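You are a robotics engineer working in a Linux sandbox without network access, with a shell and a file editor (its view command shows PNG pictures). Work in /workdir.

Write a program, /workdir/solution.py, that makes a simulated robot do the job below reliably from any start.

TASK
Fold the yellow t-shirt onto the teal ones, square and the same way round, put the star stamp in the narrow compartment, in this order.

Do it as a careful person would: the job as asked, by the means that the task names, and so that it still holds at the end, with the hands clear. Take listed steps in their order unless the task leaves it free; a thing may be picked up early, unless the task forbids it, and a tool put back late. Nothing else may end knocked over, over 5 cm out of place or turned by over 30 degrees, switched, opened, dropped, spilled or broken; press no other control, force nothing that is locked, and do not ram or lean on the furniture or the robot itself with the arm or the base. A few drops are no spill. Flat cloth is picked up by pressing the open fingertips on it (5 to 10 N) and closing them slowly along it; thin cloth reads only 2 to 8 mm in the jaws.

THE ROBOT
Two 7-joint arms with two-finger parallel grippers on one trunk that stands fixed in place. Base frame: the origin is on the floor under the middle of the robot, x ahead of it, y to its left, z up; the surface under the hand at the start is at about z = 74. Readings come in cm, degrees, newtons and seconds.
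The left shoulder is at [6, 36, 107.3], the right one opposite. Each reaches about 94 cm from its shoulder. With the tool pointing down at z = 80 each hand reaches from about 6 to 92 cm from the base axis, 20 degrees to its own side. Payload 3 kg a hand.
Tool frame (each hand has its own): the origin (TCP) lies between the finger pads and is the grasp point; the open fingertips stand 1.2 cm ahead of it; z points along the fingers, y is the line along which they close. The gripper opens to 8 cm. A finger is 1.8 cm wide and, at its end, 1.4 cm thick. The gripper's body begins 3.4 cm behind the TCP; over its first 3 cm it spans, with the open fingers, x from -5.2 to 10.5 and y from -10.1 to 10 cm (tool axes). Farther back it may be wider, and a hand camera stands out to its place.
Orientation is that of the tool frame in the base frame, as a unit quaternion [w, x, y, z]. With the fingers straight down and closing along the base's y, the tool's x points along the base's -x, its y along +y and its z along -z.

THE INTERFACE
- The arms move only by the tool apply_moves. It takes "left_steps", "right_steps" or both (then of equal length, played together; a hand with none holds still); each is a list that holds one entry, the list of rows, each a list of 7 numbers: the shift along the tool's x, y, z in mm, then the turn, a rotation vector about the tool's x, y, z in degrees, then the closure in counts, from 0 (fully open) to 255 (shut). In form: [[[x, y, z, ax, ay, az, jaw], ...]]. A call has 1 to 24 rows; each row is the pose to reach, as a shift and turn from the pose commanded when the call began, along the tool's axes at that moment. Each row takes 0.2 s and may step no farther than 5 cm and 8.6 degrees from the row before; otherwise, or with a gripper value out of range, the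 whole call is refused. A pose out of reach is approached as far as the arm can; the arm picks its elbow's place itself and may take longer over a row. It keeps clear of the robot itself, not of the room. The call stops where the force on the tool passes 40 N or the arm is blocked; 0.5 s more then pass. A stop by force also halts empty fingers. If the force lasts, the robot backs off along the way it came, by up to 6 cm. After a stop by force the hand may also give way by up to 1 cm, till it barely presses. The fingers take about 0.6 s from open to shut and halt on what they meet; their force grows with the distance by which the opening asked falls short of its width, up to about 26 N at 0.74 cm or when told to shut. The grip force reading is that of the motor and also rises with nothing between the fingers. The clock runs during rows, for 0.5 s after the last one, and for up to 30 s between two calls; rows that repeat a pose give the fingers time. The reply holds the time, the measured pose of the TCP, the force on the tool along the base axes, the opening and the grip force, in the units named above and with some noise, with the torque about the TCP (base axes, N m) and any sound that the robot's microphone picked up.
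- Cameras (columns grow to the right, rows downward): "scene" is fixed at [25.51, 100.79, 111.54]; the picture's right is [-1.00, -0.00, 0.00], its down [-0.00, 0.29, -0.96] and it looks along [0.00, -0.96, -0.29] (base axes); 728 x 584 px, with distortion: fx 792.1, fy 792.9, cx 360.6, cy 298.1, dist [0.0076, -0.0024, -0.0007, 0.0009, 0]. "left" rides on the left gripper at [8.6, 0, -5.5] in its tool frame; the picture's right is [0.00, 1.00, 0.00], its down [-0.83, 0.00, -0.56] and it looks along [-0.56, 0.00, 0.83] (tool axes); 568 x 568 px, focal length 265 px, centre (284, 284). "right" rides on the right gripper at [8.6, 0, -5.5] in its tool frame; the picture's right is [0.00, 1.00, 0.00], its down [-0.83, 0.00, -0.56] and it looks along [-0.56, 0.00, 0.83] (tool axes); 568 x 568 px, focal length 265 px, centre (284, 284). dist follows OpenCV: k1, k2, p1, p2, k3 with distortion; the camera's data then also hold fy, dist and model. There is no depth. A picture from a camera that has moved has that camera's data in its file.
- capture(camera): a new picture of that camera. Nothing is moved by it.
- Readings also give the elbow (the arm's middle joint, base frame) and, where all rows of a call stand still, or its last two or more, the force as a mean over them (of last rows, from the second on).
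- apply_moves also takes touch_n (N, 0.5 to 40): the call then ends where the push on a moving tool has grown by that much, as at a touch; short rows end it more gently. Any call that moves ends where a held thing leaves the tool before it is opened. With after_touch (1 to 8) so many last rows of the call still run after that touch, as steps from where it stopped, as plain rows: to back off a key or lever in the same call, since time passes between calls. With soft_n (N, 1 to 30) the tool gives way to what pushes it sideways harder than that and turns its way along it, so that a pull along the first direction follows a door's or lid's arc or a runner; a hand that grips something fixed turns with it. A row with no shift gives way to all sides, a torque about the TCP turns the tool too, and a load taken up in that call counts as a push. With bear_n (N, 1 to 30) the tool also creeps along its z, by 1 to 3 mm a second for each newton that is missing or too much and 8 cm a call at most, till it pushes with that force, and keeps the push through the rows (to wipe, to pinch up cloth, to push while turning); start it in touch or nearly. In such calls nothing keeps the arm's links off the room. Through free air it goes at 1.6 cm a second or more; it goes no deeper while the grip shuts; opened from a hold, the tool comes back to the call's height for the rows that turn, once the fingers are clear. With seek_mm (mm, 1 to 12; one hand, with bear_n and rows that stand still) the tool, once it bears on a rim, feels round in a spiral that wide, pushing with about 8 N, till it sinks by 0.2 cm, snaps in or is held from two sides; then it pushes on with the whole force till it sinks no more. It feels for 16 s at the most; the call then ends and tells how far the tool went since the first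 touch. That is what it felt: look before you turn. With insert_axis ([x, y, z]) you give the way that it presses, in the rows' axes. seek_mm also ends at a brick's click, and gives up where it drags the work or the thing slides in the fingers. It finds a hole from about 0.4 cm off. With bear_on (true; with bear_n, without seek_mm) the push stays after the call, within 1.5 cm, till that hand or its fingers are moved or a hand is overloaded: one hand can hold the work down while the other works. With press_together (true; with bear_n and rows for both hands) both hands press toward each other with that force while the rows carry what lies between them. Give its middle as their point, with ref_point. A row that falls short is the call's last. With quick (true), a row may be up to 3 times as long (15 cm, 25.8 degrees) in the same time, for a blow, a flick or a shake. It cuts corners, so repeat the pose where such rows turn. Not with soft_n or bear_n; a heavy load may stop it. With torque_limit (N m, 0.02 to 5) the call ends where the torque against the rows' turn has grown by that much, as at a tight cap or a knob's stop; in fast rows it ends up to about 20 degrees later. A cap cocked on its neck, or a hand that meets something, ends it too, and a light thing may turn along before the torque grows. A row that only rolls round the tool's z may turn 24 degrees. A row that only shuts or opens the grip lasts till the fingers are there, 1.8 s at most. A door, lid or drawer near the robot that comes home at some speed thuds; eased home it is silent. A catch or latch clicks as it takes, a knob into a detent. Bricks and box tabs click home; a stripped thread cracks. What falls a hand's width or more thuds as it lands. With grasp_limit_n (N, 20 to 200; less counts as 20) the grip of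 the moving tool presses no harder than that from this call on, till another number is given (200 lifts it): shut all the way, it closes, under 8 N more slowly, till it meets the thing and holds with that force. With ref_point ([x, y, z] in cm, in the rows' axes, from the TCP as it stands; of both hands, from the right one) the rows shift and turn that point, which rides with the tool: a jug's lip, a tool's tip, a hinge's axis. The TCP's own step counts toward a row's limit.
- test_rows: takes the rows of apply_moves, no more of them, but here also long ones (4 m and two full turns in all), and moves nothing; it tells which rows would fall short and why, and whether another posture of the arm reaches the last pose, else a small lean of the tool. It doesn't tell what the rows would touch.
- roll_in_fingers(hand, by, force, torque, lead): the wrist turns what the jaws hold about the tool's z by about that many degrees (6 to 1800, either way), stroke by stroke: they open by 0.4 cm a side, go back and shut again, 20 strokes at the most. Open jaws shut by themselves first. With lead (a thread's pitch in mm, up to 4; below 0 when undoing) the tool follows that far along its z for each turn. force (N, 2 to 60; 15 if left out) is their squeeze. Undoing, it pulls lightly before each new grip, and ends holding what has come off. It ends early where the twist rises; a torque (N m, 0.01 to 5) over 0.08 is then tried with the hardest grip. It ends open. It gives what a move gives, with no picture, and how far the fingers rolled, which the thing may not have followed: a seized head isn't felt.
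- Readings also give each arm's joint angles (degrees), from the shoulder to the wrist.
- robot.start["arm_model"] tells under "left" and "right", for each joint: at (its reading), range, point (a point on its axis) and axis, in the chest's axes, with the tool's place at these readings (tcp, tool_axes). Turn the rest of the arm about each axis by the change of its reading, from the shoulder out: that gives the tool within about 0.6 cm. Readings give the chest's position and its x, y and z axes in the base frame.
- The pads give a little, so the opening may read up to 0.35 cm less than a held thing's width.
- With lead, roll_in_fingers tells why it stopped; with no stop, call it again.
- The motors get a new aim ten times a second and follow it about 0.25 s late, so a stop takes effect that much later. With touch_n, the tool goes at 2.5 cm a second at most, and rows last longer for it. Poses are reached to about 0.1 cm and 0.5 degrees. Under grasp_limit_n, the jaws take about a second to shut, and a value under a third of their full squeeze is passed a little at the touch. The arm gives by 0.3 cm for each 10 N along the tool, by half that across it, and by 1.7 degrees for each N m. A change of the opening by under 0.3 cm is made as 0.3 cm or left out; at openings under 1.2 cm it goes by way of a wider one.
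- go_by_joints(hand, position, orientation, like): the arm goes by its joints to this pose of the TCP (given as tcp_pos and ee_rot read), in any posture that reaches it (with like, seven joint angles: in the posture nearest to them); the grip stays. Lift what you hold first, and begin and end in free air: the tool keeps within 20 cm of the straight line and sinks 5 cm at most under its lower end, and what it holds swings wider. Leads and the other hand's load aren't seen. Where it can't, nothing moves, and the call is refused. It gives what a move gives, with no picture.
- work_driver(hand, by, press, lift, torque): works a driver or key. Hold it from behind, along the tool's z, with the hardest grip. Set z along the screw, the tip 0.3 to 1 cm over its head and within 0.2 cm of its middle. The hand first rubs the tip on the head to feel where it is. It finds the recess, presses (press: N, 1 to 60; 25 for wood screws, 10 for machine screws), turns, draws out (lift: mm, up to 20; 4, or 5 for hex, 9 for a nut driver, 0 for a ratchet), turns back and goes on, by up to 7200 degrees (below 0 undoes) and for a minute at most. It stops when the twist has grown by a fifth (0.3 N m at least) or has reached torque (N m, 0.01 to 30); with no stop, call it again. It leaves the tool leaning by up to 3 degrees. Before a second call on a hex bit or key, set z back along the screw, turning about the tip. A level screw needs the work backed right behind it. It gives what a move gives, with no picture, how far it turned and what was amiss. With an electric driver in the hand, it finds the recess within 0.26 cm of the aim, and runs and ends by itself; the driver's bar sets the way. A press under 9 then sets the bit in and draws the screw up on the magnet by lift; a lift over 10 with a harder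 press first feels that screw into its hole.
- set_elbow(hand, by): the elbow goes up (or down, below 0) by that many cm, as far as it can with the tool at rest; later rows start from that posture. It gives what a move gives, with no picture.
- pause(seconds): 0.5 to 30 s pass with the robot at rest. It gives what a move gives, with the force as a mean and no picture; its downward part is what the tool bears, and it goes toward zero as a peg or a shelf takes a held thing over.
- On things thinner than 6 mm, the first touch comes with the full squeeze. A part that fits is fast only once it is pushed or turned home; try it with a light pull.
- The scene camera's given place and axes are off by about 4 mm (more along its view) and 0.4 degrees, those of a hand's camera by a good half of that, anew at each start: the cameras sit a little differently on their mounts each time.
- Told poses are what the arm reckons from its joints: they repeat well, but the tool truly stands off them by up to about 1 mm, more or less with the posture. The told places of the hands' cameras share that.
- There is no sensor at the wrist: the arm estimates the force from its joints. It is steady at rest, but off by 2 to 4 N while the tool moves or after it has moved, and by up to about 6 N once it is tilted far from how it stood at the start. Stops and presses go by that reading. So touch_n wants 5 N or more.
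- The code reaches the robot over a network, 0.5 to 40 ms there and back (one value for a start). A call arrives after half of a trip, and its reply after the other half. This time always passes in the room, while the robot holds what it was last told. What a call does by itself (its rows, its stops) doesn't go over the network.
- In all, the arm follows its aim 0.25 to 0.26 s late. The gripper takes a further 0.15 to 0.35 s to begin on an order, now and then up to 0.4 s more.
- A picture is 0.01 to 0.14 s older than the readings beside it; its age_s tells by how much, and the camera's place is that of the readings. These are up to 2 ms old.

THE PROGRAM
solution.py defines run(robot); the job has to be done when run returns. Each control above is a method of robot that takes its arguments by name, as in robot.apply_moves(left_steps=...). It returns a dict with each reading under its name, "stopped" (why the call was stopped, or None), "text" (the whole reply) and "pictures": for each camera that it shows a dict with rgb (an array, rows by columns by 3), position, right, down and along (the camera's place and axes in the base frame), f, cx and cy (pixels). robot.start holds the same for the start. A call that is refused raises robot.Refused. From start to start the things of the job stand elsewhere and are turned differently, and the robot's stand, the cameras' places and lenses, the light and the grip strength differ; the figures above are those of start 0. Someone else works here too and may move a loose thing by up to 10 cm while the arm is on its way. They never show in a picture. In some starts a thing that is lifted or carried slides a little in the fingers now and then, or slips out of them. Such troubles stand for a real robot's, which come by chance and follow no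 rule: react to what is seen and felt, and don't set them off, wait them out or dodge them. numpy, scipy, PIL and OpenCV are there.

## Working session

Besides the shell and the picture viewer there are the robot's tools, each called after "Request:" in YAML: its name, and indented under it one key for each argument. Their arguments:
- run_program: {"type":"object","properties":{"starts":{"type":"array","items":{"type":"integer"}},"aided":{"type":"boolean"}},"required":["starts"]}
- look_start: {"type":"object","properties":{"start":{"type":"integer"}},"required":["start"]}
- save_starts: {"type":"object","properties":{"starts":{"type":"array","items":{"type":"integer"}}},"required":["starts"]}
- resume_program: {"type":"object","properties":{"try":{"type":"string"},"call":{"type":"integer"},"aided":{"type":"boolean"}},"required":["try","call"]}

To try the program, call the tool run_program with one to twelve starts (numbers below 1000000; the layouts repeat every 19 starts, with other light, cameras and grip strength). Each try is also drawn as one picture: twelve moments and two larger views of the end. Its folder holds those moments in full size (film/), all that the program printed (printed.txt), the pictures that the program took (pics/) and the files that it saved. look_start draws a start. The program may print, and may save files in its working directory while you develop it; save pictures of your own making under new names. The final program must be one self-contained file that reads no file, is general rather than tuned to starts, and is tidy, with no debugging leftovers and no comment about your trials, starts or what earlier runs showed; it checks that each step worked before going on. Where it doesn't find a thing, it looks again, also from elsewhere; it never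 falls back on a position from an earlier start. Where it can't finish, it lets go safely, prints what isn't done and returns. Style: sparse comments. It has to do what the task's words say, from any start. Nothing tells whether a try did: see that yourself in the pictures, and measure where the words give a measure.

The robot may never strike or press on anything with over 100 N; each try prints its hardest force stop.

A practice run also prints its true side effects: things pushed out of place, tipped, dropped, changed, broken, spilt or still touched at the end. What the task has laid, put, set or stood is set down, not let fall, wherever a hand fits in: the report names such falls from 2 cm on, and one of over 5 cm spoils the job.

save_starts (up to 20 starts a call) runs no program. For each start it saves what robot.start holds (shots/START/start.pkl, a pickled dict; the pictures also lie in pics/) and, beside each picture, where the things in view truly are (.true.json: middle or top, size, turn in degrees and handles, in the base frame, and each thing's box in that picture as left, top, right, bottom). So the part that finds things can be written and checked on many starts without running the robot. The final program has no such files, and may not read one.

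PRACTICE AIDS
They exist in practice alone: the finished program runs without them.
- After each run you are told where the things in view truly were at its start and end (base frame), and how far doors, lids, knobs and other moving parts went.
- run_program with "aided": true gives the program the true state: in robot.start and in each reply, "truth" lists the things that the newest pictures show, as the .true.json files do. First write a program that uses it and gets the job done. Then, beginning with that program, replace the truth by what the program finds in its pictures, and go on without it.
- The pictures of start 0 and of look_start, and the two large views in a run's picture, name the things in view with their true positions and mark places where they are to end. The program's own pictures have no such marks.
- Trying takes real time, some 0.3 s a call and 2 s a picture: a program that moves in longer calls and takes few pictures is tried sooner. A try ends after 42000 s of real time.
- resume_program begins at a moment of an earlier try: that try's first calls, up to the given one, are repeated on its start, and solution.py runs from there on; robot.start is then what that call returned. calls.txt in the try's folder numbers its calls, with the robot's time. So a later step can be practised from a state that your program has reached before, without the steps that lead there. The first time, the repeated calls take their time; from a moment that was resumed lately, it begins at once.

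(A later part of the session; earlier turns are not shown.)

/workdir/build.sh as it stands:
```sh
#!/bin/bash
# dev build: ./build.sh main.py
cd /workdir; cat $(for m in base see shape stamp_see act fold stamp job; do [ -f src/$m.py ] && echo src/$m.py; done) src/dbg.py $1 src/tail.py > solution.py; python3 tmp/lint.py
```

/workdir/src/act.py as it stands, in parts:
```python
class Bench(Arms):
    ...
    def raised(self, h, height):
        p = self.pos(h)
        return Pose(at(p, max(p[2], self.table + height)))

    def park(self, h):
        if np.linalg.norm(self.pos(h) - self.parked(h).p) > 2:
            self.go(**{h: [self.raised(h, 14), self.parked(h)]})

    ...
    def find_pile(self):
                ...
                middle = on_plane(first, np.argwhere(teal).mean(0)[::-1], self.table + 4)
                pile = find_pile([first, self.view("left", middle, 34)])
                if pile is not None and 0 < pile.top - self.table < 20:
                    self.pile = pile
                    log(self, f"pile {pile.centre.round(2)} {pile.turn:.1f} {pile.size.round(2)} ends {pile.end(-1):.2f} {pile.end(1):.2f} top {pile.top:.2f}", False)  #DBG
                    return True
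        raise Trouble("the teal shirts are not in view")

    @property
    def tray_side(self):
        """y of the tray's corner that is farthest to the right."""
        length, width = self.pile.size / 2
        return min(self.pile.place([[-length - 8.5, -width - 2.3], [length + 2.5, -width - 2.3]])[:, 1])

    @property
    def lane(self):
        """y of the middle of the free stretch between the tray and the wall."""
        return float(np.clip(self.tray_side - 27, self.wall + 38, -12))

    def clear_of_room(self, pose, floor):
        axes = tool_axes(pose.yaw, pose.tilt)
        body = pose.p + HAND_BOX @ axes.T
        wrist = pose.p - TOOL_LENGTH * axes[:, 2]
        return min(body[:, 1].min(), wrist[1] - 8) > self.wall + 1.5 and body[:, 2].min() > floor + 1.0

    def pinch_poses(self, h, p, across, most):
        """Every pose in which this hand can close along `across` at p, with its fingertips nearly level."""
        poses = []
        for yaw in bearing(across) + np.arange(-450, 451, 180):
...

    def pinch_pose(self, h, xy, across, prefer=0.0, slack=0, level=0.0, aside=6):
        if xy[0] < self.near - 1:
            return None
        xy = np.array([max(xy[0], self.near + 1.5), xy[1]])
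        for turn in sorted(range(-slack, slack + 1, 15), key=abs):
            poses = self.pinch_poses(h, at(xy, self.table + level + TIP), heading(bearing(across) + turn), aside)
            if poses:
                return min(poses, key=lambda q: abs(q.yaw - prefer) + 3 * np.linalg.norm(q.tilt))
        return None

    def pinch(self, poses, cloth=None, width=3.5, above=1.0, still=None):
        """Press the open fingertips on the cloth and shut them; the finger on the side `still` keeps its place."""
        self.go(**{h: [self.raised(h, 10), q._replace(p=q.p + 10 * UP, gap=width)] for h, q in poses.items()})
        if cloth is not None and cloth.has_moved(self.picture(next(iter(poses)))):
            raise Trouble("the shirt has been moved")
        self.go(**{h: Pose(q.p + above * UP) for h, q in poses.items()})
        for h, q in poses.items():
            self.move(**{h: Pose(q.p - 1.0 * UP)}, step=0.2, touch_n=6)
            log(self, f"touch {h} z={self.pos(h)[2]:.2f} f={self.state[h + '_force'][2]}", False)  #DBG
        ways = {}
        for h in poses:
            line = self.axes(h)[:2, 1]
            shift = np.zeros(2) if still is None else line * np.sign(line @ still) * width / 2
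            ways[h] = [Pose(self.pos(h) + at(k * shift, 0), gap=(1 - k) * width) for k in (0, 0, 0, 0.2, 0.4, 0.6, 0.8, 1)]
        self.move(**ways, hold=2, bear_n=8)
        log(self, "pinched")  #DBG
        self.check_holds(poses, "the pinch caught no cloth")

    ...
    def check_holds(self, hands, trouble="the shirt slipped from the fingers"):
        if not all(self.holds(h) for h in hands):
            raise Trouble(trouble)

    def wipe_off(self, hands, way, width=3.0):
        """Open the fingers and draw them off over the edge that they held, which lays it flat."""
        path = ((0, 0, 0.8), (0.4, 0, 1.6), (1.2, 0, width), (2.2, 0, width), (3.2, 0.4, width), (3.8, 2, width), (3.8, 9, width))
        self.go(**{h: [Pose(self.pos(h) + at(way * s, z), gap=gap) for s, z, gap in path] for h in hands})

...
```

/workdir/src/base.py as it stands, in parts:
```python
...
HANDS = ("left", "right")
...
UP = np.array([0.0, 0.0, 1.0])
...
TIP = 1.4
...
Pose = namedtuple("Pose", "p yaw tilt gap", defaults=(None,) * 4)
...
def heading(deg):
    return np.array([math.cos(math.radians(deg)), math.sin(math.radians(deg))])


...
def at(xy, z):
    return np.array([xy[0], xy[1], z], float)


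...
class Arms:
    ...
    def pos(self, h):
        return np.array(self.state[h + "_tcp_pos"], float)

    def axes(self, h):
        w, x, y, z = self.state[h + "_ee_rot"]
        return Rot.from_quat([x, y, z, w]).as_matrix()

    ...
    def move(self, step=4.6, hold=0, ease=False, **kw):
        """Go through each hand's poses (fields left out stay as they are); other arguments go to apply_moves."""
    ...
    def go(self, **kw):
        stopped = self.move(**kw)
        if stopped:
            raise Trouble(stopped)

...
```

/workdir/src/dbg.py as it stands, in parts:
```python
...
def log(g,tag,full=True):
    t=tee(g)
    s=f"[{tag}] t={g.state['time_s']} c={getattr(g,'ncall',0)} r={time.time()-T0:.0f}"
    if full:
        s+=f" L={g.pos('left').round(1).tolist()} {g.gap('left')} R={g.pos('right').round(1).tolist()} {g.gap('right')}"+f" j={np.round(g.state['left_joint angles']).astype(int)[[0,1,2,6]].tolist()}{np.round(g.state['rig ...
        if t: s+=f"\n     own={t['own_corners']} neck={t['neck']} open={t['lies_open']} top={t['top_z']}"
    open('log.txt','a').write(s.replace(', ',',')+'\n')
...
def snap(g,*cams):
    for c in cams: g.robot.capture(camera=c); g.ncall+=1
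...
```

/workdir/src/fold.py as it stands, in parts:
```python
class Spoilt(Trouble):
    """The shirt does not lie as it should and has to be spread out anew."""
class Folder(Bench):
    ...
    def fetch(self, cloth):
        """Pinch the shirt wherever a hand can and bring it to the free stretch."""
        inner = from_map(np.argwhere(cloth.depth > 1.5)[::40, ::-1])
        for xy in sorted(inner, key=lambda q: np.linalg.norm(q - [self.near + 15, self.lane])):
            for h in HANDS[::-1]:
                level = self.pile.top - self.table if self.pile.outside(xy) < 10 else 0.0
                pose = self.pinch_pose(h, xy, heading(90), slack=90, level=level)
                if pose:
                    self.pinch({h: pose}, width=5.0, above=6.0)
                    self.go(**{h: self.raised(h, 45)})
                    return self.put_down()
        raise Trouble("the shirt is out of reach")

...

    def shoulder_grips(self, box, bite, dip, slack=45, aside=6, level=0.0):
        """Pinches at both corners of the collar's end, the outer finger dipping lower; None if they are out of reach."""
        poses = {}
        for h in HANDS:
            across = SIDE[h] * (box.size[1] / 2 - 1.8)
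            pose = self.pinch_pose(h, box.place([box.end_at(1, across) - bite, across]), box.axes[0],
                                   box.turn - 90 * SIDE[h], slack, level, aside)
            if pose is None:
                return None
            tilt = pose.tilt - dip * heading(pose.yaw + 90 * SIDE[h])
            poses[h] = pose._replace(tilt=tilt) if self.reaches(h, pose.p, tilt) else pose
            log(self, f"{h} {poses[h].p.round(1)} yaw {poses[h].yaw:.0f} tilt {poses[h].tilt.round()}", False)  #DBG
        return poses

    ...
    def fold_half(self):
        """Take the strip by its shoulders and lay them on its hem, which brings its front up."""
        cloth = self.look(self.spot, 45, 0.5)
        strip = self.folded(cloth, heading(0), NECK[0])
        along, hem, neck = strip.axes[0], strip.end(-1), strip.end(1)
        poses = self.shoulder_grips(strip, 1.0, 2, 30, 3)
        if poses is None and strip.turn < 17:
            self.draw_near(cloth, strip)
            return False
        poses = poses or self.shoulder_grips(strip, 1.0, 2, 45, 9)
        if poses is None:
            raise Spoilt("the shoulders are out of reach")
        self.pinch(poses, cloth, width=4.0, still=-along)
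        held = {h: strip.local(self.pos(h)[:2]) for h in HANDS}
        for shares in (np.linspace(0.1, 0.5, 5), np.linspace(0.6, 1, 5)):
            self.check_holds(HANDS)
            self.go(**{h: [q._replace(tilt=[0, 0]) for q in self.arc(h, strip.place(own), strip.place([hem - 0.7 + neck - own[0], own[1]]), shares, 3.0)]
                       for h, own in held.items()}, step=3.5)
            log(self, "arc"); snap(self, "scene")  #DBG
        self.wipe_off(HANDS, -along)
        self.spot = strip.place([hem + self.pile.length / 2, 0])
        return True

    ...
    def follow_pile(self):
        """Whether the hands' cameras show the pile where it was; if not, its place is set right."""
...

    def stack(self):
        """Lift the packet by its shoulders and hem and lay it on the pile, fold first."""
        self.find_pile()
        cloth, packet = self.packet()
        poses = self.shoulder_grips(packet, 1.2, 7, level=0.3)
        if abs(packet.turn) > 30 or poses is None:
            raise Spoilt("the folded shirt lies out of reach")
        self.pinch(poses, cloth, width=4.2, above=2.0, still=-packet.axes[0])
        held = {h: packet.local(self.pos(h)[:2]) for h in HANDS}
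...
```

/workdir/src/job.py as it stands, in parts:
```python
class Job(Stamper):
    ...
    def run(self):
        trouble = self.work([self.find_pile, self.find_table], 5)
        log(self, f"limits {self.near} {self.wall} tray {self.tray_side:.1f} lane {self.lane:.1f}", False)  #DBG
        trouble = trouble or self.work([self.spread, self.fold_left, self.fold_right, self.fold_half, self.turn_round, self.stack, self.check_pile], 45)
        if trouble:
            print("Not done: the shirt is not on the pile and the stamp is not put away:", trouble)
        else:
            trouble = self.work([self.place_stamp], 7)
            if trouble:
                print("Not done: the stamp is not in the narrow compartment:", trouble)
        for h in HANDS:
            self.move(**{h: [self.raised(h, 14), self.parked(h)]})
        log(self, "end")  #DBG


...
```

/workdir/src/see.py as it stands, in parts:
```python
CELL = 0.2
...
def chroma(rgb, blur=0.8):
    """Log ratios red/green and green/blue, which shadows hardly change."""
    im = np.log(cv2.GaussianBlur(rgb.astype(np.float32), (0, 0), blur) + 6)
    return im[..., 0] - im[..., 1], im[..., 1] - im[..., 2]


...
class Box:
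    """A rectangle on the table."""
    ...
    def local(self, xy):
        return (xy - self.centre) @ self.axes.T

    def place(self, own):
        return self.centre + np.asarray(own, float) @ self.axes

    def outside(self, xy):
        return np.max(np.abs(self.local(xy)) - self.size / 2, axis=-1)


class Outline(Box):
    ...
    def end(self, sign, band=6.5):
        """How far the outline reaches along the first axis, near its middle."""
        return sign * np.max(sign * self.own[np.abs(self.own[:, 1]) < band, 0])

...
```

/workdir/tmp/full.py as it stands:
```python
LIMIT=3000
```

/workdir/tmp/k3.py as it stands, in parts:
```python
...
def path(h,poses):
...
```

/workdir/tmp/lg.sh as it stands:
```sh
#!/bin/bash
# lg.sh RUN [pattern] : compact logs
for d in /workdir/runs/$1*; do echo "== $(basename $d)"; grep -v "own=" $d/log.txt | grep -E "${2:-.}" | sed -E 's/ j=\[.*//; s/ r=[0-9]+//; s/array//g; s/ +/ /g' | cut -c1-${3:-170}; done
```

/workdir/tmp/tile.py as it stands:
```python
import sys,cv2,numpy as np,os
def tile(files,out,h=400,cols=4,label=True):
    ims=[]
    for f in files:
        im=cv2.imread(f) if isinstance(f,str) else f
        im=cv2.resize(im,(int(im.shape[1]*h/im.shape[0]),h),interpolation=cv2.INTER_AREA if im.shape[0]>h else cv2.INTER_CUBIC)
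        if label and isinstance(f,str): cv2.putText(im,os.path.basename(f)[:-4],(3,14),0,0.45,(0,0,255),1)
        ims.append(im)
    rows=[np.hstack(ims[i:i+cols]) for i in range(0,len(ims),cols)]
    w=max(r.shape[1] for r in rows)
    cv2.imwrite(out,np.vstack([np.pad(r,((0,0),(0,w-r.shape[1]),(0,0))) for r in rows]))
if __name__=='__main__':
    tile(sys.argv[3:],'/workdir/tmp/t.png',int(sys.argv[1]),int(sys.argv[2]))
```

View /workdir/tmp/t.png

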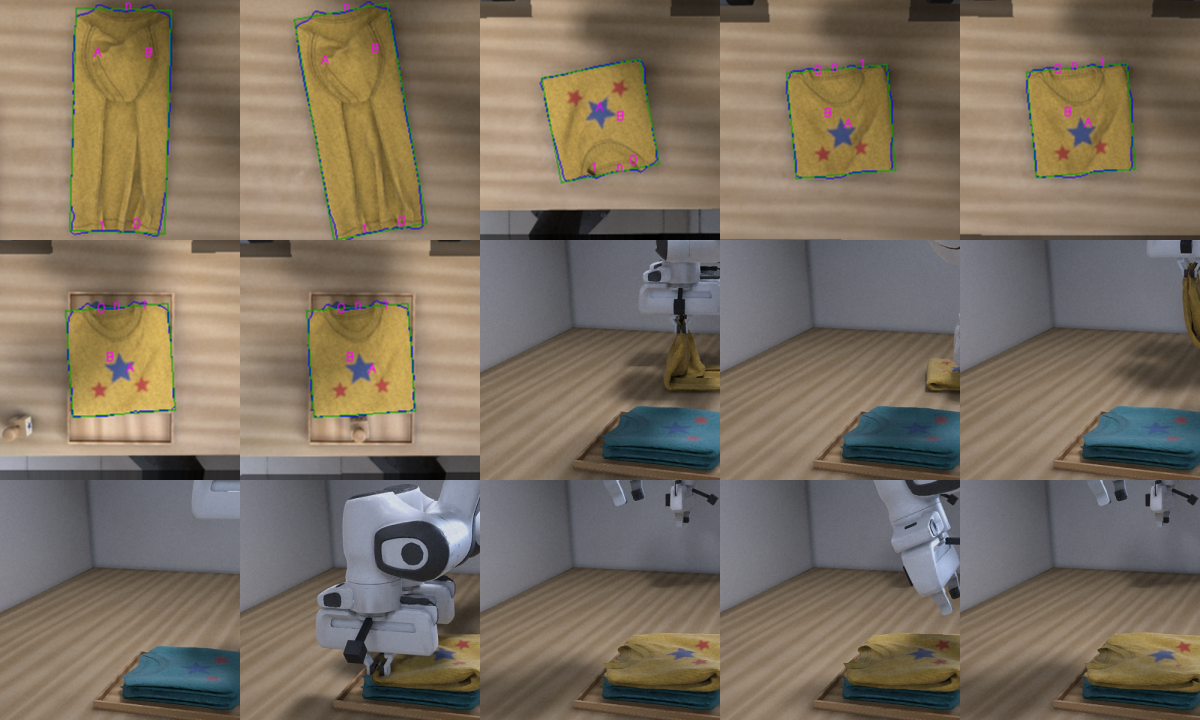

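```bash
cd /workdir && python3 - <<'E'
s=open('src/fold.py').read()
a=s.index("    def stack(self):")
s=s[:a]+'''    def lies_square(self, cloth):
        """Whether the shirt's edges keep to those of the pile, with no teal showing beside it."""
        own, pile = self.pile.local(cloth.edge), self.pile
        off = np.r_[own[:, 0].min() - pile.end(-1), own[:, 0].max() - pile.end(1), np.abs([own[:, 1].min(), own[:, 1].max()]) - pile.size[1] / 2 - 0.7]
        teal = ((chroma(cloth.rgb)[0] < -0.25) & (cloth.known > 0) & (cloth.depth < -2.3) & (cloth.depth > -6)).sum() * CELL ** 2
        log(self, f"on pile: off {off.round(1)} teal {teal:.1f}"); snap(self, "scene")  #DBG
        return np.abs(off).max() < 2.3 and teal < 5

    def pat(self):
        """Press the fold of the shirt on the pile flat."""
        self.park("right")
        for across in (-5.0, 5.0):
            above = at(self.pile.place([self.pile.end(-1) + 2.6, across]), self.pile.top + 8)
            self.go(left=[self.raised("left", above[2] + 2 - self.table), Pose(above, self.pile.turn, [0, 0], 4)])
            self.move(left=Pose(at(above, self.pile.top + 2)), step=0.4, touch_n=8)
            self.go(left=Pose(above))

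    def stack(self):
        """Lift the packet by its shoulders and hem and lay it on the pile, fold first; True once it lies square there."""
        floor = self.level_at(self.spot)
        if not floor:
            self.find_pile()
        cloth, packet = self.packet(floor)
        if floor and self.lies_square(cloth):
            return True
        poses = self.shoulder_grips(packet, 1.2, 7)
        if abs(packet.turn) > 40 or poses is None:
            raise Spoilt("the folded shirt lies out of reach")
        self.pinch(poses, cloth, width=4.2, above=2.3, still=-packet.axes[0])
        held = {h: packet.local(self.pos(h)[:2]) for h in HANDS}
        yaws = {h: self.pose(h).yaw - packet.turn for h in HANDS}
        grip = np.mean([own[0] for own in held.values()])
        hang = grip - packet.end(-1)

        def carry(box, way, **kw):
            self.go(**{h: [Pose(at(box.place([along, held[h][1]]), z), yaws[h] + box.turn, [0, 0]) for along, z in way] for h in HANDS}, **kw)
            log(self, "carry")  #DBG
            self.check_holds(HANDS)

        carry(packet, [(grip - back * hang, self.table + floor + 2 + up * hang)
                       for back, up in ((0, 0.1), (0.1, 0.4), (0.4, 0.85), (0.5, 1.15), (0.5, 1.5))], step=3.5, hold=2)
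        pile = self.pile
        foot = (pile.end(1) + pile.end(-1) - packet.length) / 2 + 1.1
        for _ in range(3):
            carry(pile, [(foot - 2.5, pile.top + hang + 7)], ease=True, hold=3)
            if self.follow_pile():
                break
        self.spot = pile.centre
        carry(pile, [(foot + ahead * hang, pile.top + 2.8 + up * hang)
                     for ahead, up in ((-0.13, 0.88), (0.15, 0.86), (0.45, 0.66), (0.8, 0.28), (0.92, 0.08), (0.97, 0.02))], step=2.5, hold=1)
        self.wipe_off(HANDS, pile.axes[0])
        self.pat()
        return False
'''
s=s.replace("slack=45, aside=6, level=0.0):","slack=45, aside=6):").replace("slack, level, aside)","slack, aside)")
s=s.replace('''                level = self.pile.top - self.table if self.pile.outside(xy) < 10 else 0.0
                pose = self.pinch_pose(h, xy, heading(90), slack=90, level=level)''','''                pose = self.pinch_pose(h, xy, heading(90), slack=90)''')
s=s.replace('''            log(self, "arc"); snap(self, "scene")  #DBG''','''            log(self, "arc")  #DBG''')
open('src/fold.py','w').write(s)
s=open('src/act.py').read()
s=s.replace('''    @property
    def tray_side(self):
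        """y of the tray's corner that is farthest to the right."""
        length, width = self.pile.size / 2
        return min(self.pile.place([[-length - 8.5, -width - 2.3], [length + 2.5, -width - 2.3]])[:, 1])
''','''    @property
    def tray(self):
        return Box(self.pile.place([-3, 0]), self.pile.turn, self.pile.size + [11, 4.6])

    @property
    def tray_side(self):
        """y of the tray's corner that is farthest to the right."""
        return min(self.tray.place(self.tray.size / 2 * [[-1, -1], [1, -1]])[:, 1])

    def level_at(self, xy):
        """How high above the table the shirt may lie at this place."""
        return self.pile.top + 0.8 - self.table if self.tray.outside(xy) < 0.5 else 0.0
''')
s=s.replace("slack=0, level=0.0, aside=6):","slack=0, aside=6):").replace("at(xy, self.table + level + TIP)","at(xy, self.table + self.level_at(xy) + TIP)")
s=s.replace("Pose(q.p - 1.0 * UP)}, step=0.2","Pose(at(q.p, self.table + TIP - 1))}, step=0.2")
open('src/act.py','w').write(s)
s=open('src/job.py').read().replace(", self.check_pile]","]"); open('src/job.py','w').write(s)
E
echo "LIMIT=3600" > tmp/full.py; ./build.sh tmp/full.py; grep -n "level" src/fold.py | head
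```

```text
287:        floor = self.level_at(self.spot)
```

Request:
run_program:
  starts: [39,40,42,43,47,50,54,55]
  aided: true

```text
start 39: the program ran to its end; ended at 558 s after 225 calls; force stops 1, the hardest at 49 N; side effects: none; picture: runs/028_start39/film.png
truly, at the start (base frame, cm): yellow t-shirt middle [71.2, -41.3, 76.2], its own corners (two of the hem, then the upper outer ends) [[67.0, -44.9, 74.3], [71.5, -40.7, 74.2], [76.1, -46.4, 74.1], [63.9, -31.5, 74.2]], the middle of its top edge [74.7, -36.7, 74.2], 22% lying open; star stamp middle [40.9, 49.8, 77.1], turned -118.0 degrees; narrow compartment top [39.7, 26.4, 74.5], turned -106.0 degrees; folded teal t-shirt middle [55.0, 21.9, 77.6], turned -105.0 degrees; folded teal t-shirt middle [55.6, 21.6, 75.5], turned -106.0 degrees; shirt tray middle [52.1, 22.9, 74.8], turned -106.0 degrees
truly, at the end (base frame, cm): yellow t-shirt middle [44.1, -23.8, 75.4], its own corners (two of the hem, then the upper outer ends) [[52.4, -28.0, 74.2], [64.3, -25.1, 74.2], [40.3, -3.8, 75.6], [41.3, -19.6, 76.0]], the middle of its top edge [41.8, -15.1, 74.1], 43% lying open; star stamp middle [40.9, 49.8, 77.1], turned -118.0 degrees; narrow compartment top [39.7, 26.4, 74.5], turned -106.0 degrees; folded teal t-shirt middle [55.0, 21.9, 77.6], turned -105.0 degrees; folded teal t-shirt middle [55.6, 21.6, 75.5], turned -106.0 degrees; shirt tray middle [52.1, 22.9, 74.8], turned -106.0 degrees
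Not done: the shirt is not on the pile and the stamp is not put away: the shirt is not folded square

start 40: the program ran to its end; ended at 500 s after 184 calls; force stops 3, the hardest at 59 N; side effects: none; picture: runs/028_start40/film.png
truly, at the start (base frame, cm): yellow t-shirt middle [59.6, -49.4, 76.2], its own corners (two of the hem, then the upper outer ends) [[55.3, -53.0, 74.3], [59.8, -48.7, 74.2], [64.4, -54.5, 74.1], [52.2, -39.5, 74.2]], the middle of its top edge [63.0, -44.8, 74.2], 22% lying open; star stamp middle [33.5, 40.4, 77.1], turned -100.0 degrees; narrow compartment top [35.5, 18.1, 74.5], turned -109.0 degrees; folded teal t-shirt middle [50.4, 12.6, 77.6], turned -109.0 degrees; folded teal t-shirt middle [51.0, 12.5, 75.5], turned -110.0 degrees; shirt tray middle [47.6, 13.8, 74.8], turned -109.0 degrees
truly, at the end (base frame, cm): yellow t-shirt middle [57.8, -27.8, 74.4], its own corners (two of the hem, then the upper outer ends) [[34.7, -14.3, 75.7], [35.8, -44.2, 75.1], [70.1, -50.8, 74.7], [70.0, -6.9, 75.2]], the middle of its top edge [77.1, -25.9, 74.2], 93% lying open; star stamp middle [33.5, 40.4, 77.1], turned -100.0 degrees; narrow compartment top [35.5, 18.1, 74.5], turned -109.0 degrees; folded teal t-shirt middle [50.4, 12.6, 77.6], turned -109.0 degrees; folded teal t-shirt middle [51.0, 12.5, 75.5], turned -110.0 degrees; shirt tray middle [47.6, 13.8, 74.8], turned -109.0 degrees
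Not done: the shirt is not on the pile and the stamp is not put away: too many tries

start 42: the program ran to its end; ended at 519 s after 219 calls; force stops 0; side effects: none; picture: runs/028_start42/film.png
truly, at the start (base frame, cm): yellow t-shirt middle [74.8, -48.6, 76.2], its own corners (two of the hem, then the upper outer ends) [[70.7, -52.4, 74.3], [75.0, -47.9, 74.2], [79.8, -53.5, 74.1], [67.0, -39.1, 74.1]], the middle of its top edge [78.0, -43.8, 74.2], 22% lying open; star stamp middle [42.1, 45.1, 77.1], turned -115.0 degrees; narrow compartment top [44.1, 15.2, 74.5], turned -72.0 degrees; folded teal t-shirt middle [59.4, 19.9, 77.6], turned -72.0 degrees; shirt tray middle [56.4, 19.1, 74.8], turned -72.0 degrees; folded teal t-shirt middle [60.0, 20.4, 75.5], turned -73.0 degrees
truly, at the end (base frame, cm): yellow t-shirt middle [59.1, -23.8, 74.5], its own corners (two of the hem, then the upper outer ends) [[37.8, -39.7, 75.8], [37.8, -9.1, 75.6], [68.6, -5.4, 74.1], [70.6, -47.2, 74.1]], the middle of its top edge [79.1, -22.5, 74.2], 90% lying open; star stamp middle [42.1, 45.1, 77.1], turned -115.0 degrees; narrow compartment top [44.1, 15.2, 74.5], turned -72.0 degrees; folded teal t-shirt middle [59.4, 19.9, 77.6], turned -72.0 degrees; folded teal t-shirt middle [60.0, 20.4, 75.5], turned -73.0 degrees; shirt tray middle [56.4, 19.1, 74.8], turned -72.0 degrees
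Not done: the shirt is not on the pile and the stamp is not put away: the shirt is not folded square

start 43: the program ran to its end; ended at 471 s after 181 calls; force stops 0; side effects: none; picture: runs/028_start43/film.png
truly, at the start (base frame, cm): yellow t-shirt middle [59.7, -41.5, 76.2], its own corners (two of the hem, then the upper outer ends) [[54.3, -42.7, 74.3], [60.2, -41.0, 74.2], [61.6, -48.3, 74.1], [57.8, -29.4, 74.2]], the middle of its top edge [64.9, -39.0, 74.2], 22% lying open; star stamp middle [34.2, 44.0, 77.1], turned -90.0 degrees; narrow compartment top [34.5, 18.4, 74.5], turned -72.0 degrees; folded teal t-shirt middle [49.7, 23.2, 77.6], turned -71.0 degrees; folded teal t-shirt middle [50.4, 23.7, 75.5], turned -72.0 degrees; shirt tray middle [46.7, 22.4, 74.8], turned -72.0 degrees
truly, at the end (base frame, cm): yellow t-shirt middle [47.7, -19.1, 74.9], its own corners (two of the hem, then the upper outer ends) [[57.6, -26.7, 74.6], [39.6, -41.3, 74.7], [63.9, -28.7, 75.5], [37.1, 3.3, 74.3]], the middle of its top edge [56.7, -5.6, 74.3], 54% lying open; star stamp middle [34.2, 44.0, 77.1], turned -90.0 degrees; narrow compartment top [34.5, 18.4, 74.5], turned -72.0 degrees; folded teal t-shirt middle [49.7, 23.2, 77.6], turned -71.0 degrees; folded teal t-shirt middle [50.4, 23.7, 75.5], turned -72.0 degrees; shirt tray middle [46.7, 22.4, 74.8], turned -72.0 degrees
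Not done: the shirt is not on the pile and the stamp is not put away: the left side is not folded well

start 47: the program ran to its end; ended at 478 s after 187 calls; force stops 2, the hardest at 40 N; side effects: none; picture: runs/028_start47/film.png
truly, at the start (base frame, cm): yellow t-shirt middle [70.1, -44.8, 76.2], its own corners (two of the hem, then the upper outer ends) [[64.7, -46.2, 74.3], [70.6, -44.3, 74.2], [72.2, -51.5, 74.1], [67.9, -32.7, 74.2]], the middle of its top edge [75.2, -42.2, 74.2], 22% lying open; star stamp middle [49.4, 49.5, 77.1], turned -113.0 degrees; narrow compartment top [46.5, 31.1, 74.5], turned -95.0 degrees; folded teal t-shirt middle [62.3, 29.6, 77.6], turned -94.0 degrees; folded teal t-shirt middle [63.0, 29.3, 75.5], turned -95.0 degrees; shirt tray middle [59.3, 30.0, 74.8], turned -95.0 degrees
truly, at the end (base frame, cm): yellow t-shirt middle [63.1, -10.5, 74.5], its own corners (two of the hem, then the upper outer ends) [[39.9, -23.0, 75.5], [42.4, -2.1, 75.3], [78.3, -3.8, 75.4], [72.7, -33.7, 74.8]], the middle of its top edge [83.1, -10.1, 74.2], 83% lying open; star stamp middle [49.4, 49.5, 77.1], turned -113.0 degrees; folded teal t-shirt middle [62.3, 29.6, 77.6], turned -94.0 degrees; folded teal t-shirt middle [63.0, 29.3, 75.5], turned -95.0 degrees; shirt tray middle [59.3, 30.0, 74.8], turned -95.0 degrees; towel middle [73.4, 74.0, 76.4], its own corners [[68.9, 86.5, 74.1], [79.0, 75.8, 74.1], [61.9, 65.8, 74.5], [76.0, 84.9, 76.7]], 16% lying open
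Not done: the shirt is not on the pile and the stamp is not put away: the hanging tip was missed

start 50: the program ran to its end; ended at 536 s after 212 calls; force stops 2, the hardest at 48 N; side effects: none; picture: runs/028_start50/film.png
truly, at the start (base frame, cm): yellow t-shirt middle [65.5, -46.5, 76.2], its own corners (two of the hem, then the upper outer ends) [[61.1, -49.9, 74.3], [65.8, -45.9, 74.2], [70.0, -51.9, 74.1], [58.8, -36.2, 74.2]], the middle of its top edge [69.2, -42.2, 74.2], 22% lying open; star stamp middle [42.0, 47.0, 77.1], turned -90.0 degrees; narrow compartment top [44.4, 27.7, 74.5], turned -95.0 degrees; folded teal t-shirt middle [60.2, 26.2, 77.6], turned -94.0 degrees; folded teal t-shirt middle [60.9, 25.8, 75.5], turned -95.0 degrees; shirt tray middle [57.2, 26.6, 74.8], turned -95.0 degrees
truly, at the end (base frame, cm): yellow t-shirt middle [57.5, -10.6, 74.5], its own corners (two of the hem, then the upper outer ends) [[34.4, -23.4, 75.6], [36.6, -1.7, 75.1], [70.8, -7.1, 75.5], [67.5, -33.9, 74.6]], the middle of its top edge [77.5, -9.6, 74.2], 81% lying open; star stamp middle [42.0, 47.0, 77.1], turned -90.0 degrees; narrow compartment top [44.4, 27.7, 74.5], turned -95.0 degrees; folded teal t-shirt middle [60.2, 26.2, 77.6], turned -94.0 degrees; folded teal t-shirt middle [60.9, 25.8, 75.5], turned -95.0 degrees; shirt tray middle [57.2, 26.6, 74.8], turned -95.0 degrees; towel middle [68.3, 74.0, 76.4], its own corners [[63.9, 86.5, 74.1], [73.9, 75.8, 74.1], [56.9, 65.8, 74.5], [71.0, 85.0, 76.7]], 16% lying open
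Not done: the shirt is not on the pile and the stamp is not put away: the left side is not folded well

start 54: the program ran to its end; ended at 736 s after 354 calls; force stops 0; side effects: none; picture: runs/028_start54/film.png
truly, at the start (base frame, cm): yellow t-shirt middle [80.6, -44.7, 76.2], its own corners (two of the hem, then the upper outer ends) [[76.0, -47.7, 74.3], [81.0, -44.0, 74.2], [84.8, -50.3, 74.1], [74.5, -34.0, 74.2]], the middle of its top edge [84.6, -40.5, 74.2], 22% lying open; star stamp middle [47.4, 41.6, 77.1], turned -106.0 degrees; narrow compartment top [47.4, 17.1, 74.5], turned -84.0 degrees; folded teal t-shirt middle [63.2, 18.7, 77.6], turned -83.0 degrees; folded teal t-shirt middle [64.1, 19.4, 75.5], turned -84.0 degrees; shirt tray middle [60.1, 18.6, 74.8], turned -84.0 degrees
truly, at the end (base frame, cm): yellow t-shirt middle [54.2, -20.1, 75.3], its own corners (two of the hem, then the upper outer ends) [[64.3, -14.5, 74.6], [62.0, -22.3, 75.1], [58.7, -29.2, 75.0], [49.8, -19.3, 74.6]], the middle of its top edge [64.3, -14.7, 75.3], 28% lying open; star stamp middle [47.4, 41.6, 77.1], turned -106.0 degrees; narrow compartment top [47.4, 17.1, 74.5], turned -84.0 degrees; towel middle [73.4, 69.0, 76.4], its own corners [[68.9, 81.5, 74.1], [78.9, 70.8, 74.1], [61.9, 60.8, 74.5], [76.0, 80.0, 76.7]], 16% lying open; folded teal t-shirt middle [63.2, 18.7, 77.6], turned -83.0 degrees; folded teal t-shirt middle [64.1, 19.4, 75.5], turned -84.0 degrees; shirt tray middle [60.1, 18.6, 74.8], turned -84.0 degrees
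Not done: the shirt is not on the pile and the stamp is not put away: the shirt has been moved

start 55: the program ran to its end; ended at 790 s after 466 calls; force stops 0; side effects: none; picture: runs/028_start55/film.png
truly, at the start (base frame, cm): yellow t-shirt middle [63.6, -55.7, 76.2], its own corners (two of the hem, then the upper outer ends) [[58.2, -57.1, 74.3], [64.1, -55.2, 74.2], [65.6, -62.4, 74.1], [61.4, -43.6, 74.2]], the middle of its top edge [68.7, -53.2, 74.2], 22% lying open; star stamp middle [35.8, 41.0, 77.1], turned -108.0 degrees; narrow compartment top [32.6, 18.4, 74.5], turned -79.0 degrees; folded teal t-shirt middle [48.3, 21.2, 77.6], turned -79.0 degrees; folded teal t-shirt middle [49.0, 22.0, 75.5], turned -80.0 degrees; shirt tray middle [45.2, 20.8, 74.8], turned -79.0 degrees
truly, at the end (base frame, cm): yellow t-shirt middle [48.0, 21.8, 79.8], its own corners (two of the hem, then the upper outer ends) [[57.1, 26.1, 79.7], [58.9, 19.7, 80.0], [48.3, 24.5, 79.7], [46.5, 26.5, 79.6]], the middle of its top edge [59.1, 23.9, 78.9], 28% lying open; star stamp middle [35.8, 41.0, 77.1], turned -108.0 degrees; narrow compartment top [32.6, 18.4, 74.5], turned -79.0 degrees; towel middle [58.4, 64.0, 76.4], its own corners [[53.9, 76.5, 74.1], [64.0, 65.8, 74.1], [46.9, 55.8, 74.5], [61.0, 74.9, 76.7]], 16% lying open; folded teal t-shirt middle [48.3, 21.2, 77.6], turned -79.0 degrees; folded teal t-shirt middle [49.1, 22.0, 75.5], turned -80.0 degrees; shirt tray middle [45.2, 20.8, 74.8], turned -79.0 degrees
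Not done: the stamp is not in the narrow compartment: the stamp is not in view
```

```bash
cd /workdir; cat > tmp/sum.py <<'E'
import sys,glob,re
for d in sorted(glob.glob(f'/workdir/runs/{sys.argv[1]}*')):
    out=[]; last=''
    for l in open(d+'/log.txt'):
        m=re.match(r'\[(.*)\] t=([\d.]+) c=(\d+) r=(\d+)',l)
        if not m:
            if 'Error' in l: out.append(l.strip())
            continue
        s=m[1]; last=f't={m[2]} r={m[4]}'
        if s.startswith('=='):
            n={'spread':'S','fold_left':'L','fold_right':'R','fold_half':'H','turn_round':'T','stack':'K','place_stamp':'P'}.get(s[3:])
            if n: out.append(' '+n+(f'@{m[3]}' if n in 'LH' else ''))
        elif s.startswith('fit'): out.append(re.sub(r'fit err=(\S+) .* area=(\d+).*',r'(\1,\2)',s))
        elif s.startswith('TROUBLE'): out.append('!['+s[8:70].replace('the ','').replace('Trouble ','')+']')
        elif s.startswith('left crease'): out.append(s[16:])
        elif s.startswith('box'): out.append(re.sub(r'box \[.*?\] (\S+) \[ ?\S+ +(\S+) ?\] ends (\S+) (\S+) bulge (\S+).*',lambda m:f'<{float(m[4])-float(m[3]):.1f}x{m[2]} b{m[5]} {float(m[1]):.0f}d>',s))
        elif s.startswith('on pile'): out.append('{'+s[13:]+'}')
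        elif s.startswith('STOP') or s.startswith('SHORT'): out.append('#'+s[:40]+'#')
    print(d.split('/')[-1][4:],last,re.sub(' +',' ',''.join(out)))
E
python3 tmp/sum.py 028
```

```text
start39 t=557.7 r=4175  S(2.92,325) S(1.69,663) S(1.47,735) S(0.86,970)#STOP stopped in row 9 (right hand): the # S(0.45,1082) S(0.73,1395) L@95 R(0.47,1207)[-0.4 3.5]![Spoilt left side is not folded well] S(0.47,1205) S(0.55,1230) S(0.65,1347) L@139 R(0.18,1139)[-1.1 1.4] H@160<43.9x19.7 b1.0 -1d> T<22.0x21.6 b1.1 -179d> T<21.8x22. b0.9 12d>![Spoilt shirt is not folded square] S(2.39,458)
start40 t=500.2 r=3707  S(2.87,315) S(2.20,507)#STOP stopped in row 4 (right hand): the # S(0.68,880) S(0.28,1141) S(0.38,1397) S(1.26,964)#STOP stopped in row 10 (right hand): the# S(1.91,643)#STOP stopped in row 6 (right hand): the # S(1.85,762) S(0.85,959) S(0.47,1062)
start42 t=518.8 r=3733  S(2.91,327) S(0.63,915) S(0.51,1090) S(0.44,1379) S(0.57,1414) L@70 R(0.46,1128)[ 2.1 -2.3] H@92<44.0x17.6 b1.3 -8d> H@102<44.1x17.7 b0.9 4d> H@114<43.8x17.9 b0.8 17d>#SHORT ['left','right'] [array([ 54.,-17.##STOP the left arm fell short#![left arm fell short] H@128<43.0x18.1 b0.8 16d>#SHORT ['left','right'] [array([ 37.,-21.##STOP the left arm fell short#![left arm fell short] H@146<25.4x14.5 b2.9 -14d>![Spoilt shirt is not folded square] S(2.70,334) S(1.83,644) S(0.49,931) S(0.33,1113)
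start43 t=471.0 r=3663  S(2.94,312) S(1.97,599) S(1.38,677) S(1.07,861) S(0.91,956) S(0.41,1090) S(0.32,1411) L@118 R(0.55,1053)[-0. -4.6]![Spoilt left side is not folded well] S(0.55,1057) S(0.88,1151) S(1.21,1179)
start47 t=478.1 r=3753  S(2.81,319) S(2.30,379)#STOP stopped in row 6 (right hand): the # S(0.75,923)#STOP stopped in row 5 (left hand): the f#![shirt slipped from fingers] S(2.66,311)![hanging tip was missed] S(2.75,294) S(1.43,722) S(0.39,941) S(0.58,1069) S(0.76,1338) L@176
start50 t=536.1 r=3744  S(2.91,315) S(2.13,465)#STOP stopped in row 4 (right hand): the #![shirt slipped from fingers] S(2.15,465) S(2.23,573) S(0.91,901) S(0.37,1078) S(0.37,1386) L@115 R(0.61,1070)[ 0.6 -3.7]![Spoilt left side is not folded well] S(0.60,1073)#STOP stopped in row 10 (right hand): the# S(0.72,1146) S(1.09,1002) S(0.64,1026) S(0.46,1054) S(0.50,1380) L@201
start54 t=735.7 r=3612  S(2.88,329) S(2.33,382) S(0.92,865) S(0.53,1073) S(0.73,1352) S(0.40,923) S(0.32,1104) S(0.53,1368) L@125 R(0.23,1216)[1.7 3.3] H@146<44.6x18.9 b1.3 -2d> H@156<44.1x18.7 b1.4 9d> T<21.2x19.3 b1.0 -173d> T<21.7x19.8 b0.9 6d> K<21.7x19.9 b0.9 6d>![shirt has been moved] K<21.6x19.9 b1.0 6d>![shirt has been moved] K<21.7x19.9 b0.9 6d>![shirt has been moved] K<21.7x19.8 b0.9 6d>![shirt has been moved] K<21.6x19.8 b1.0 6d>![shirt has been moved] K<21.7x19.9 b0.9 5d>![shirt has been moved] K<21.7x19.9 b0.9 6d>![shirt has been moved] K<21.7x19.9 b0.9 6d>![shirt has been moved] K<21.7x19.8 b0.9 6d>![shirt has been moved] K<21.7x19.9 b0.9 6d>![shirt has been moved] K<21.5x19.8 b0.9 6d>![shirt has been moved] K<21.7x19.9 b0.9 6d>![shirt has been moved]
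start55 t=789.5 r=2982  S(2.86,328) S(0.33,1091) S(0.41,1126) S(0.29,1504) L@57 R(0.23,1151)[ 1.2 -0.7] H@78<44.6x18. b1.0 -4d> H@88<44.7x18.5 b1.0 4d> T<22.3x18.9 b1.3 -176d> T<22.4x18.6 b1.1 4d> K<22.4x18.5 b1.1 4d> K<23.0x19. b1.4 10d>{[0.9 1.7 0.2 0.7] teal 0.0} P![stamp is not in view] P![stamp is not in view] P![stamp is not in view] P![stamp is not in view] P![stamp is not in view] P![stamp is not in view] P![stamp is not in view]
```

```bash
cd /workdir
cat > tmp/vs.py <<'E'
import sys,glob,cv2,numpy as np; sys.path.insert(0,'/workdir/tmp')
from tile import tile
# vs.py H COLS spec...   spec = RUN_START[:a-b]
H,C=int(sys.argv[1]),int(sys.argv[2]); ims=[]
for spec in sys.argv[3:]:
    name,_,rng=spec.partition(':'); run,st=name.split('_')
    fs=sorted(glob.glob(f'/workdir/runs/{run}_start{st}/v*.png'))
    if rng:
        keep=[]
        for part in rng.split(','):
            a,_,b=part.partition('-'); keep+=list(range(int(a),int(b or a)+1))
        fs=[f for f in fs if int(f.split('/')[-1][1:3]) in keep]
    for f in fs:
        im=cv2.resize(cv2.imread(f)[20:340,20:340],(H,H),interpolation=cv2.INTER_AREA); cv2.putText(im,st+' '+f.split('/')[-1][1:-4],(2,12),0,0.4,(0,0,200),1); ims.append(im)
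tile(ims,'/workdir/tmp/t.png',H,C)
E
python3 tmp/vs.py 200 7 028_39:1-7 028_40:1-7 028_43:1-7 028_50:1-7 028_54:1-7
```

```text
(no output)
```

View /workdir/tmp/t.png

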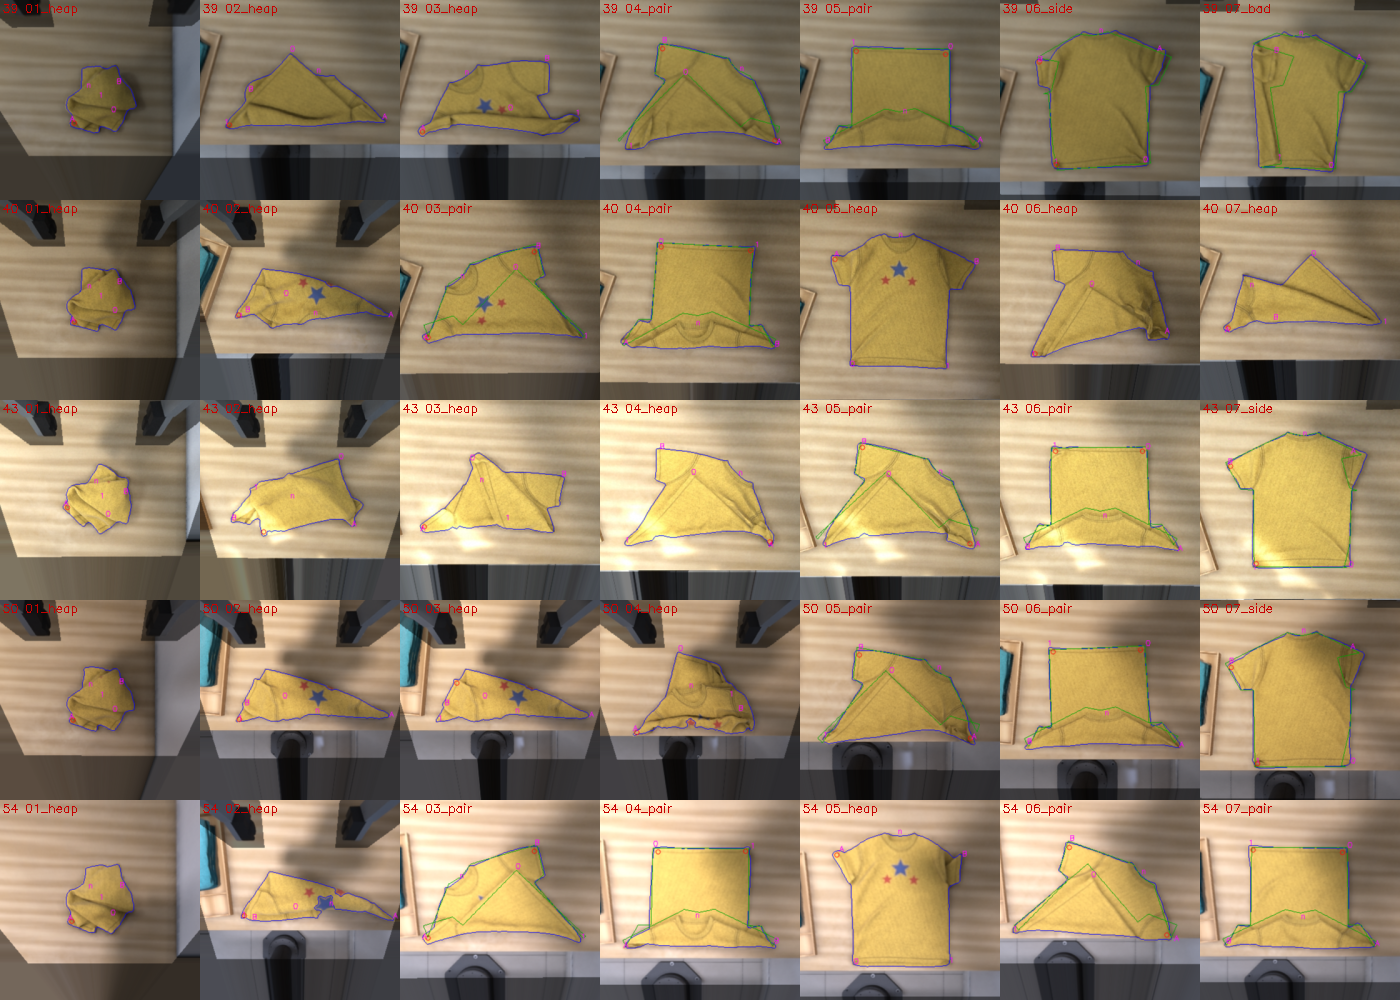

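```bash
cd /workdir && for s in 39 42 43 47 50 54 55; do echo $s $(ls runs/028_start$s | grep png | grep ^v | sed 's/.png//;s/^v//' | tr '\n' ' ' | cut -c1-170); done; python3 tmp/vs.py 233 6 028_39:6-7,10-13 028_42:5-7 028_54:8-10 028_43:7-8 028_50:7-8 028_47:8 028_40:5 028_55:4-6 028_54:12-14
```

```text
39 01_heap 02_heap 03_heap 04_pair 05_pair 06_side 07_bad 08_pair 09_pair 10_side 11_side 12_box 13_box 14_box 15_heap
42 01_heap 02_pair 03_pair 04_pair 05_side 06_side 07_box 08_box 09_box 10_box 11_box 12_heap 13_heap 14_pair 15_pair
43 01_heap 02_heap 03_heap 04_heap 05_pair 06_pair 07_side 08_bad 09_pair 10_pair 11_heap
47 01_heap 02_heap 03_pair 04_heap 05_heap 06_heap 07_pair 08_pair 09_side
50 01_heap 02_heap 03_heap 04_heap 05_pair 06_pair 07_side 08_bad 09_pair 10_pair 11_pair 12_pair 13_pair 14_side
54 01_heap 02_heap 03_pair 04_pair 05_heap 06_pair 07_pair 08_side 09_side 10_box 11_box 12_box 13_box 14_box 15_box 16_box 17_box 18_box 19_box 20_box 21_box 22_box 23_box
55 01_heap 02_pair 03_pair 04_side 05_side 06_box 07_box 08_box 09_box 10_box 11_box
```

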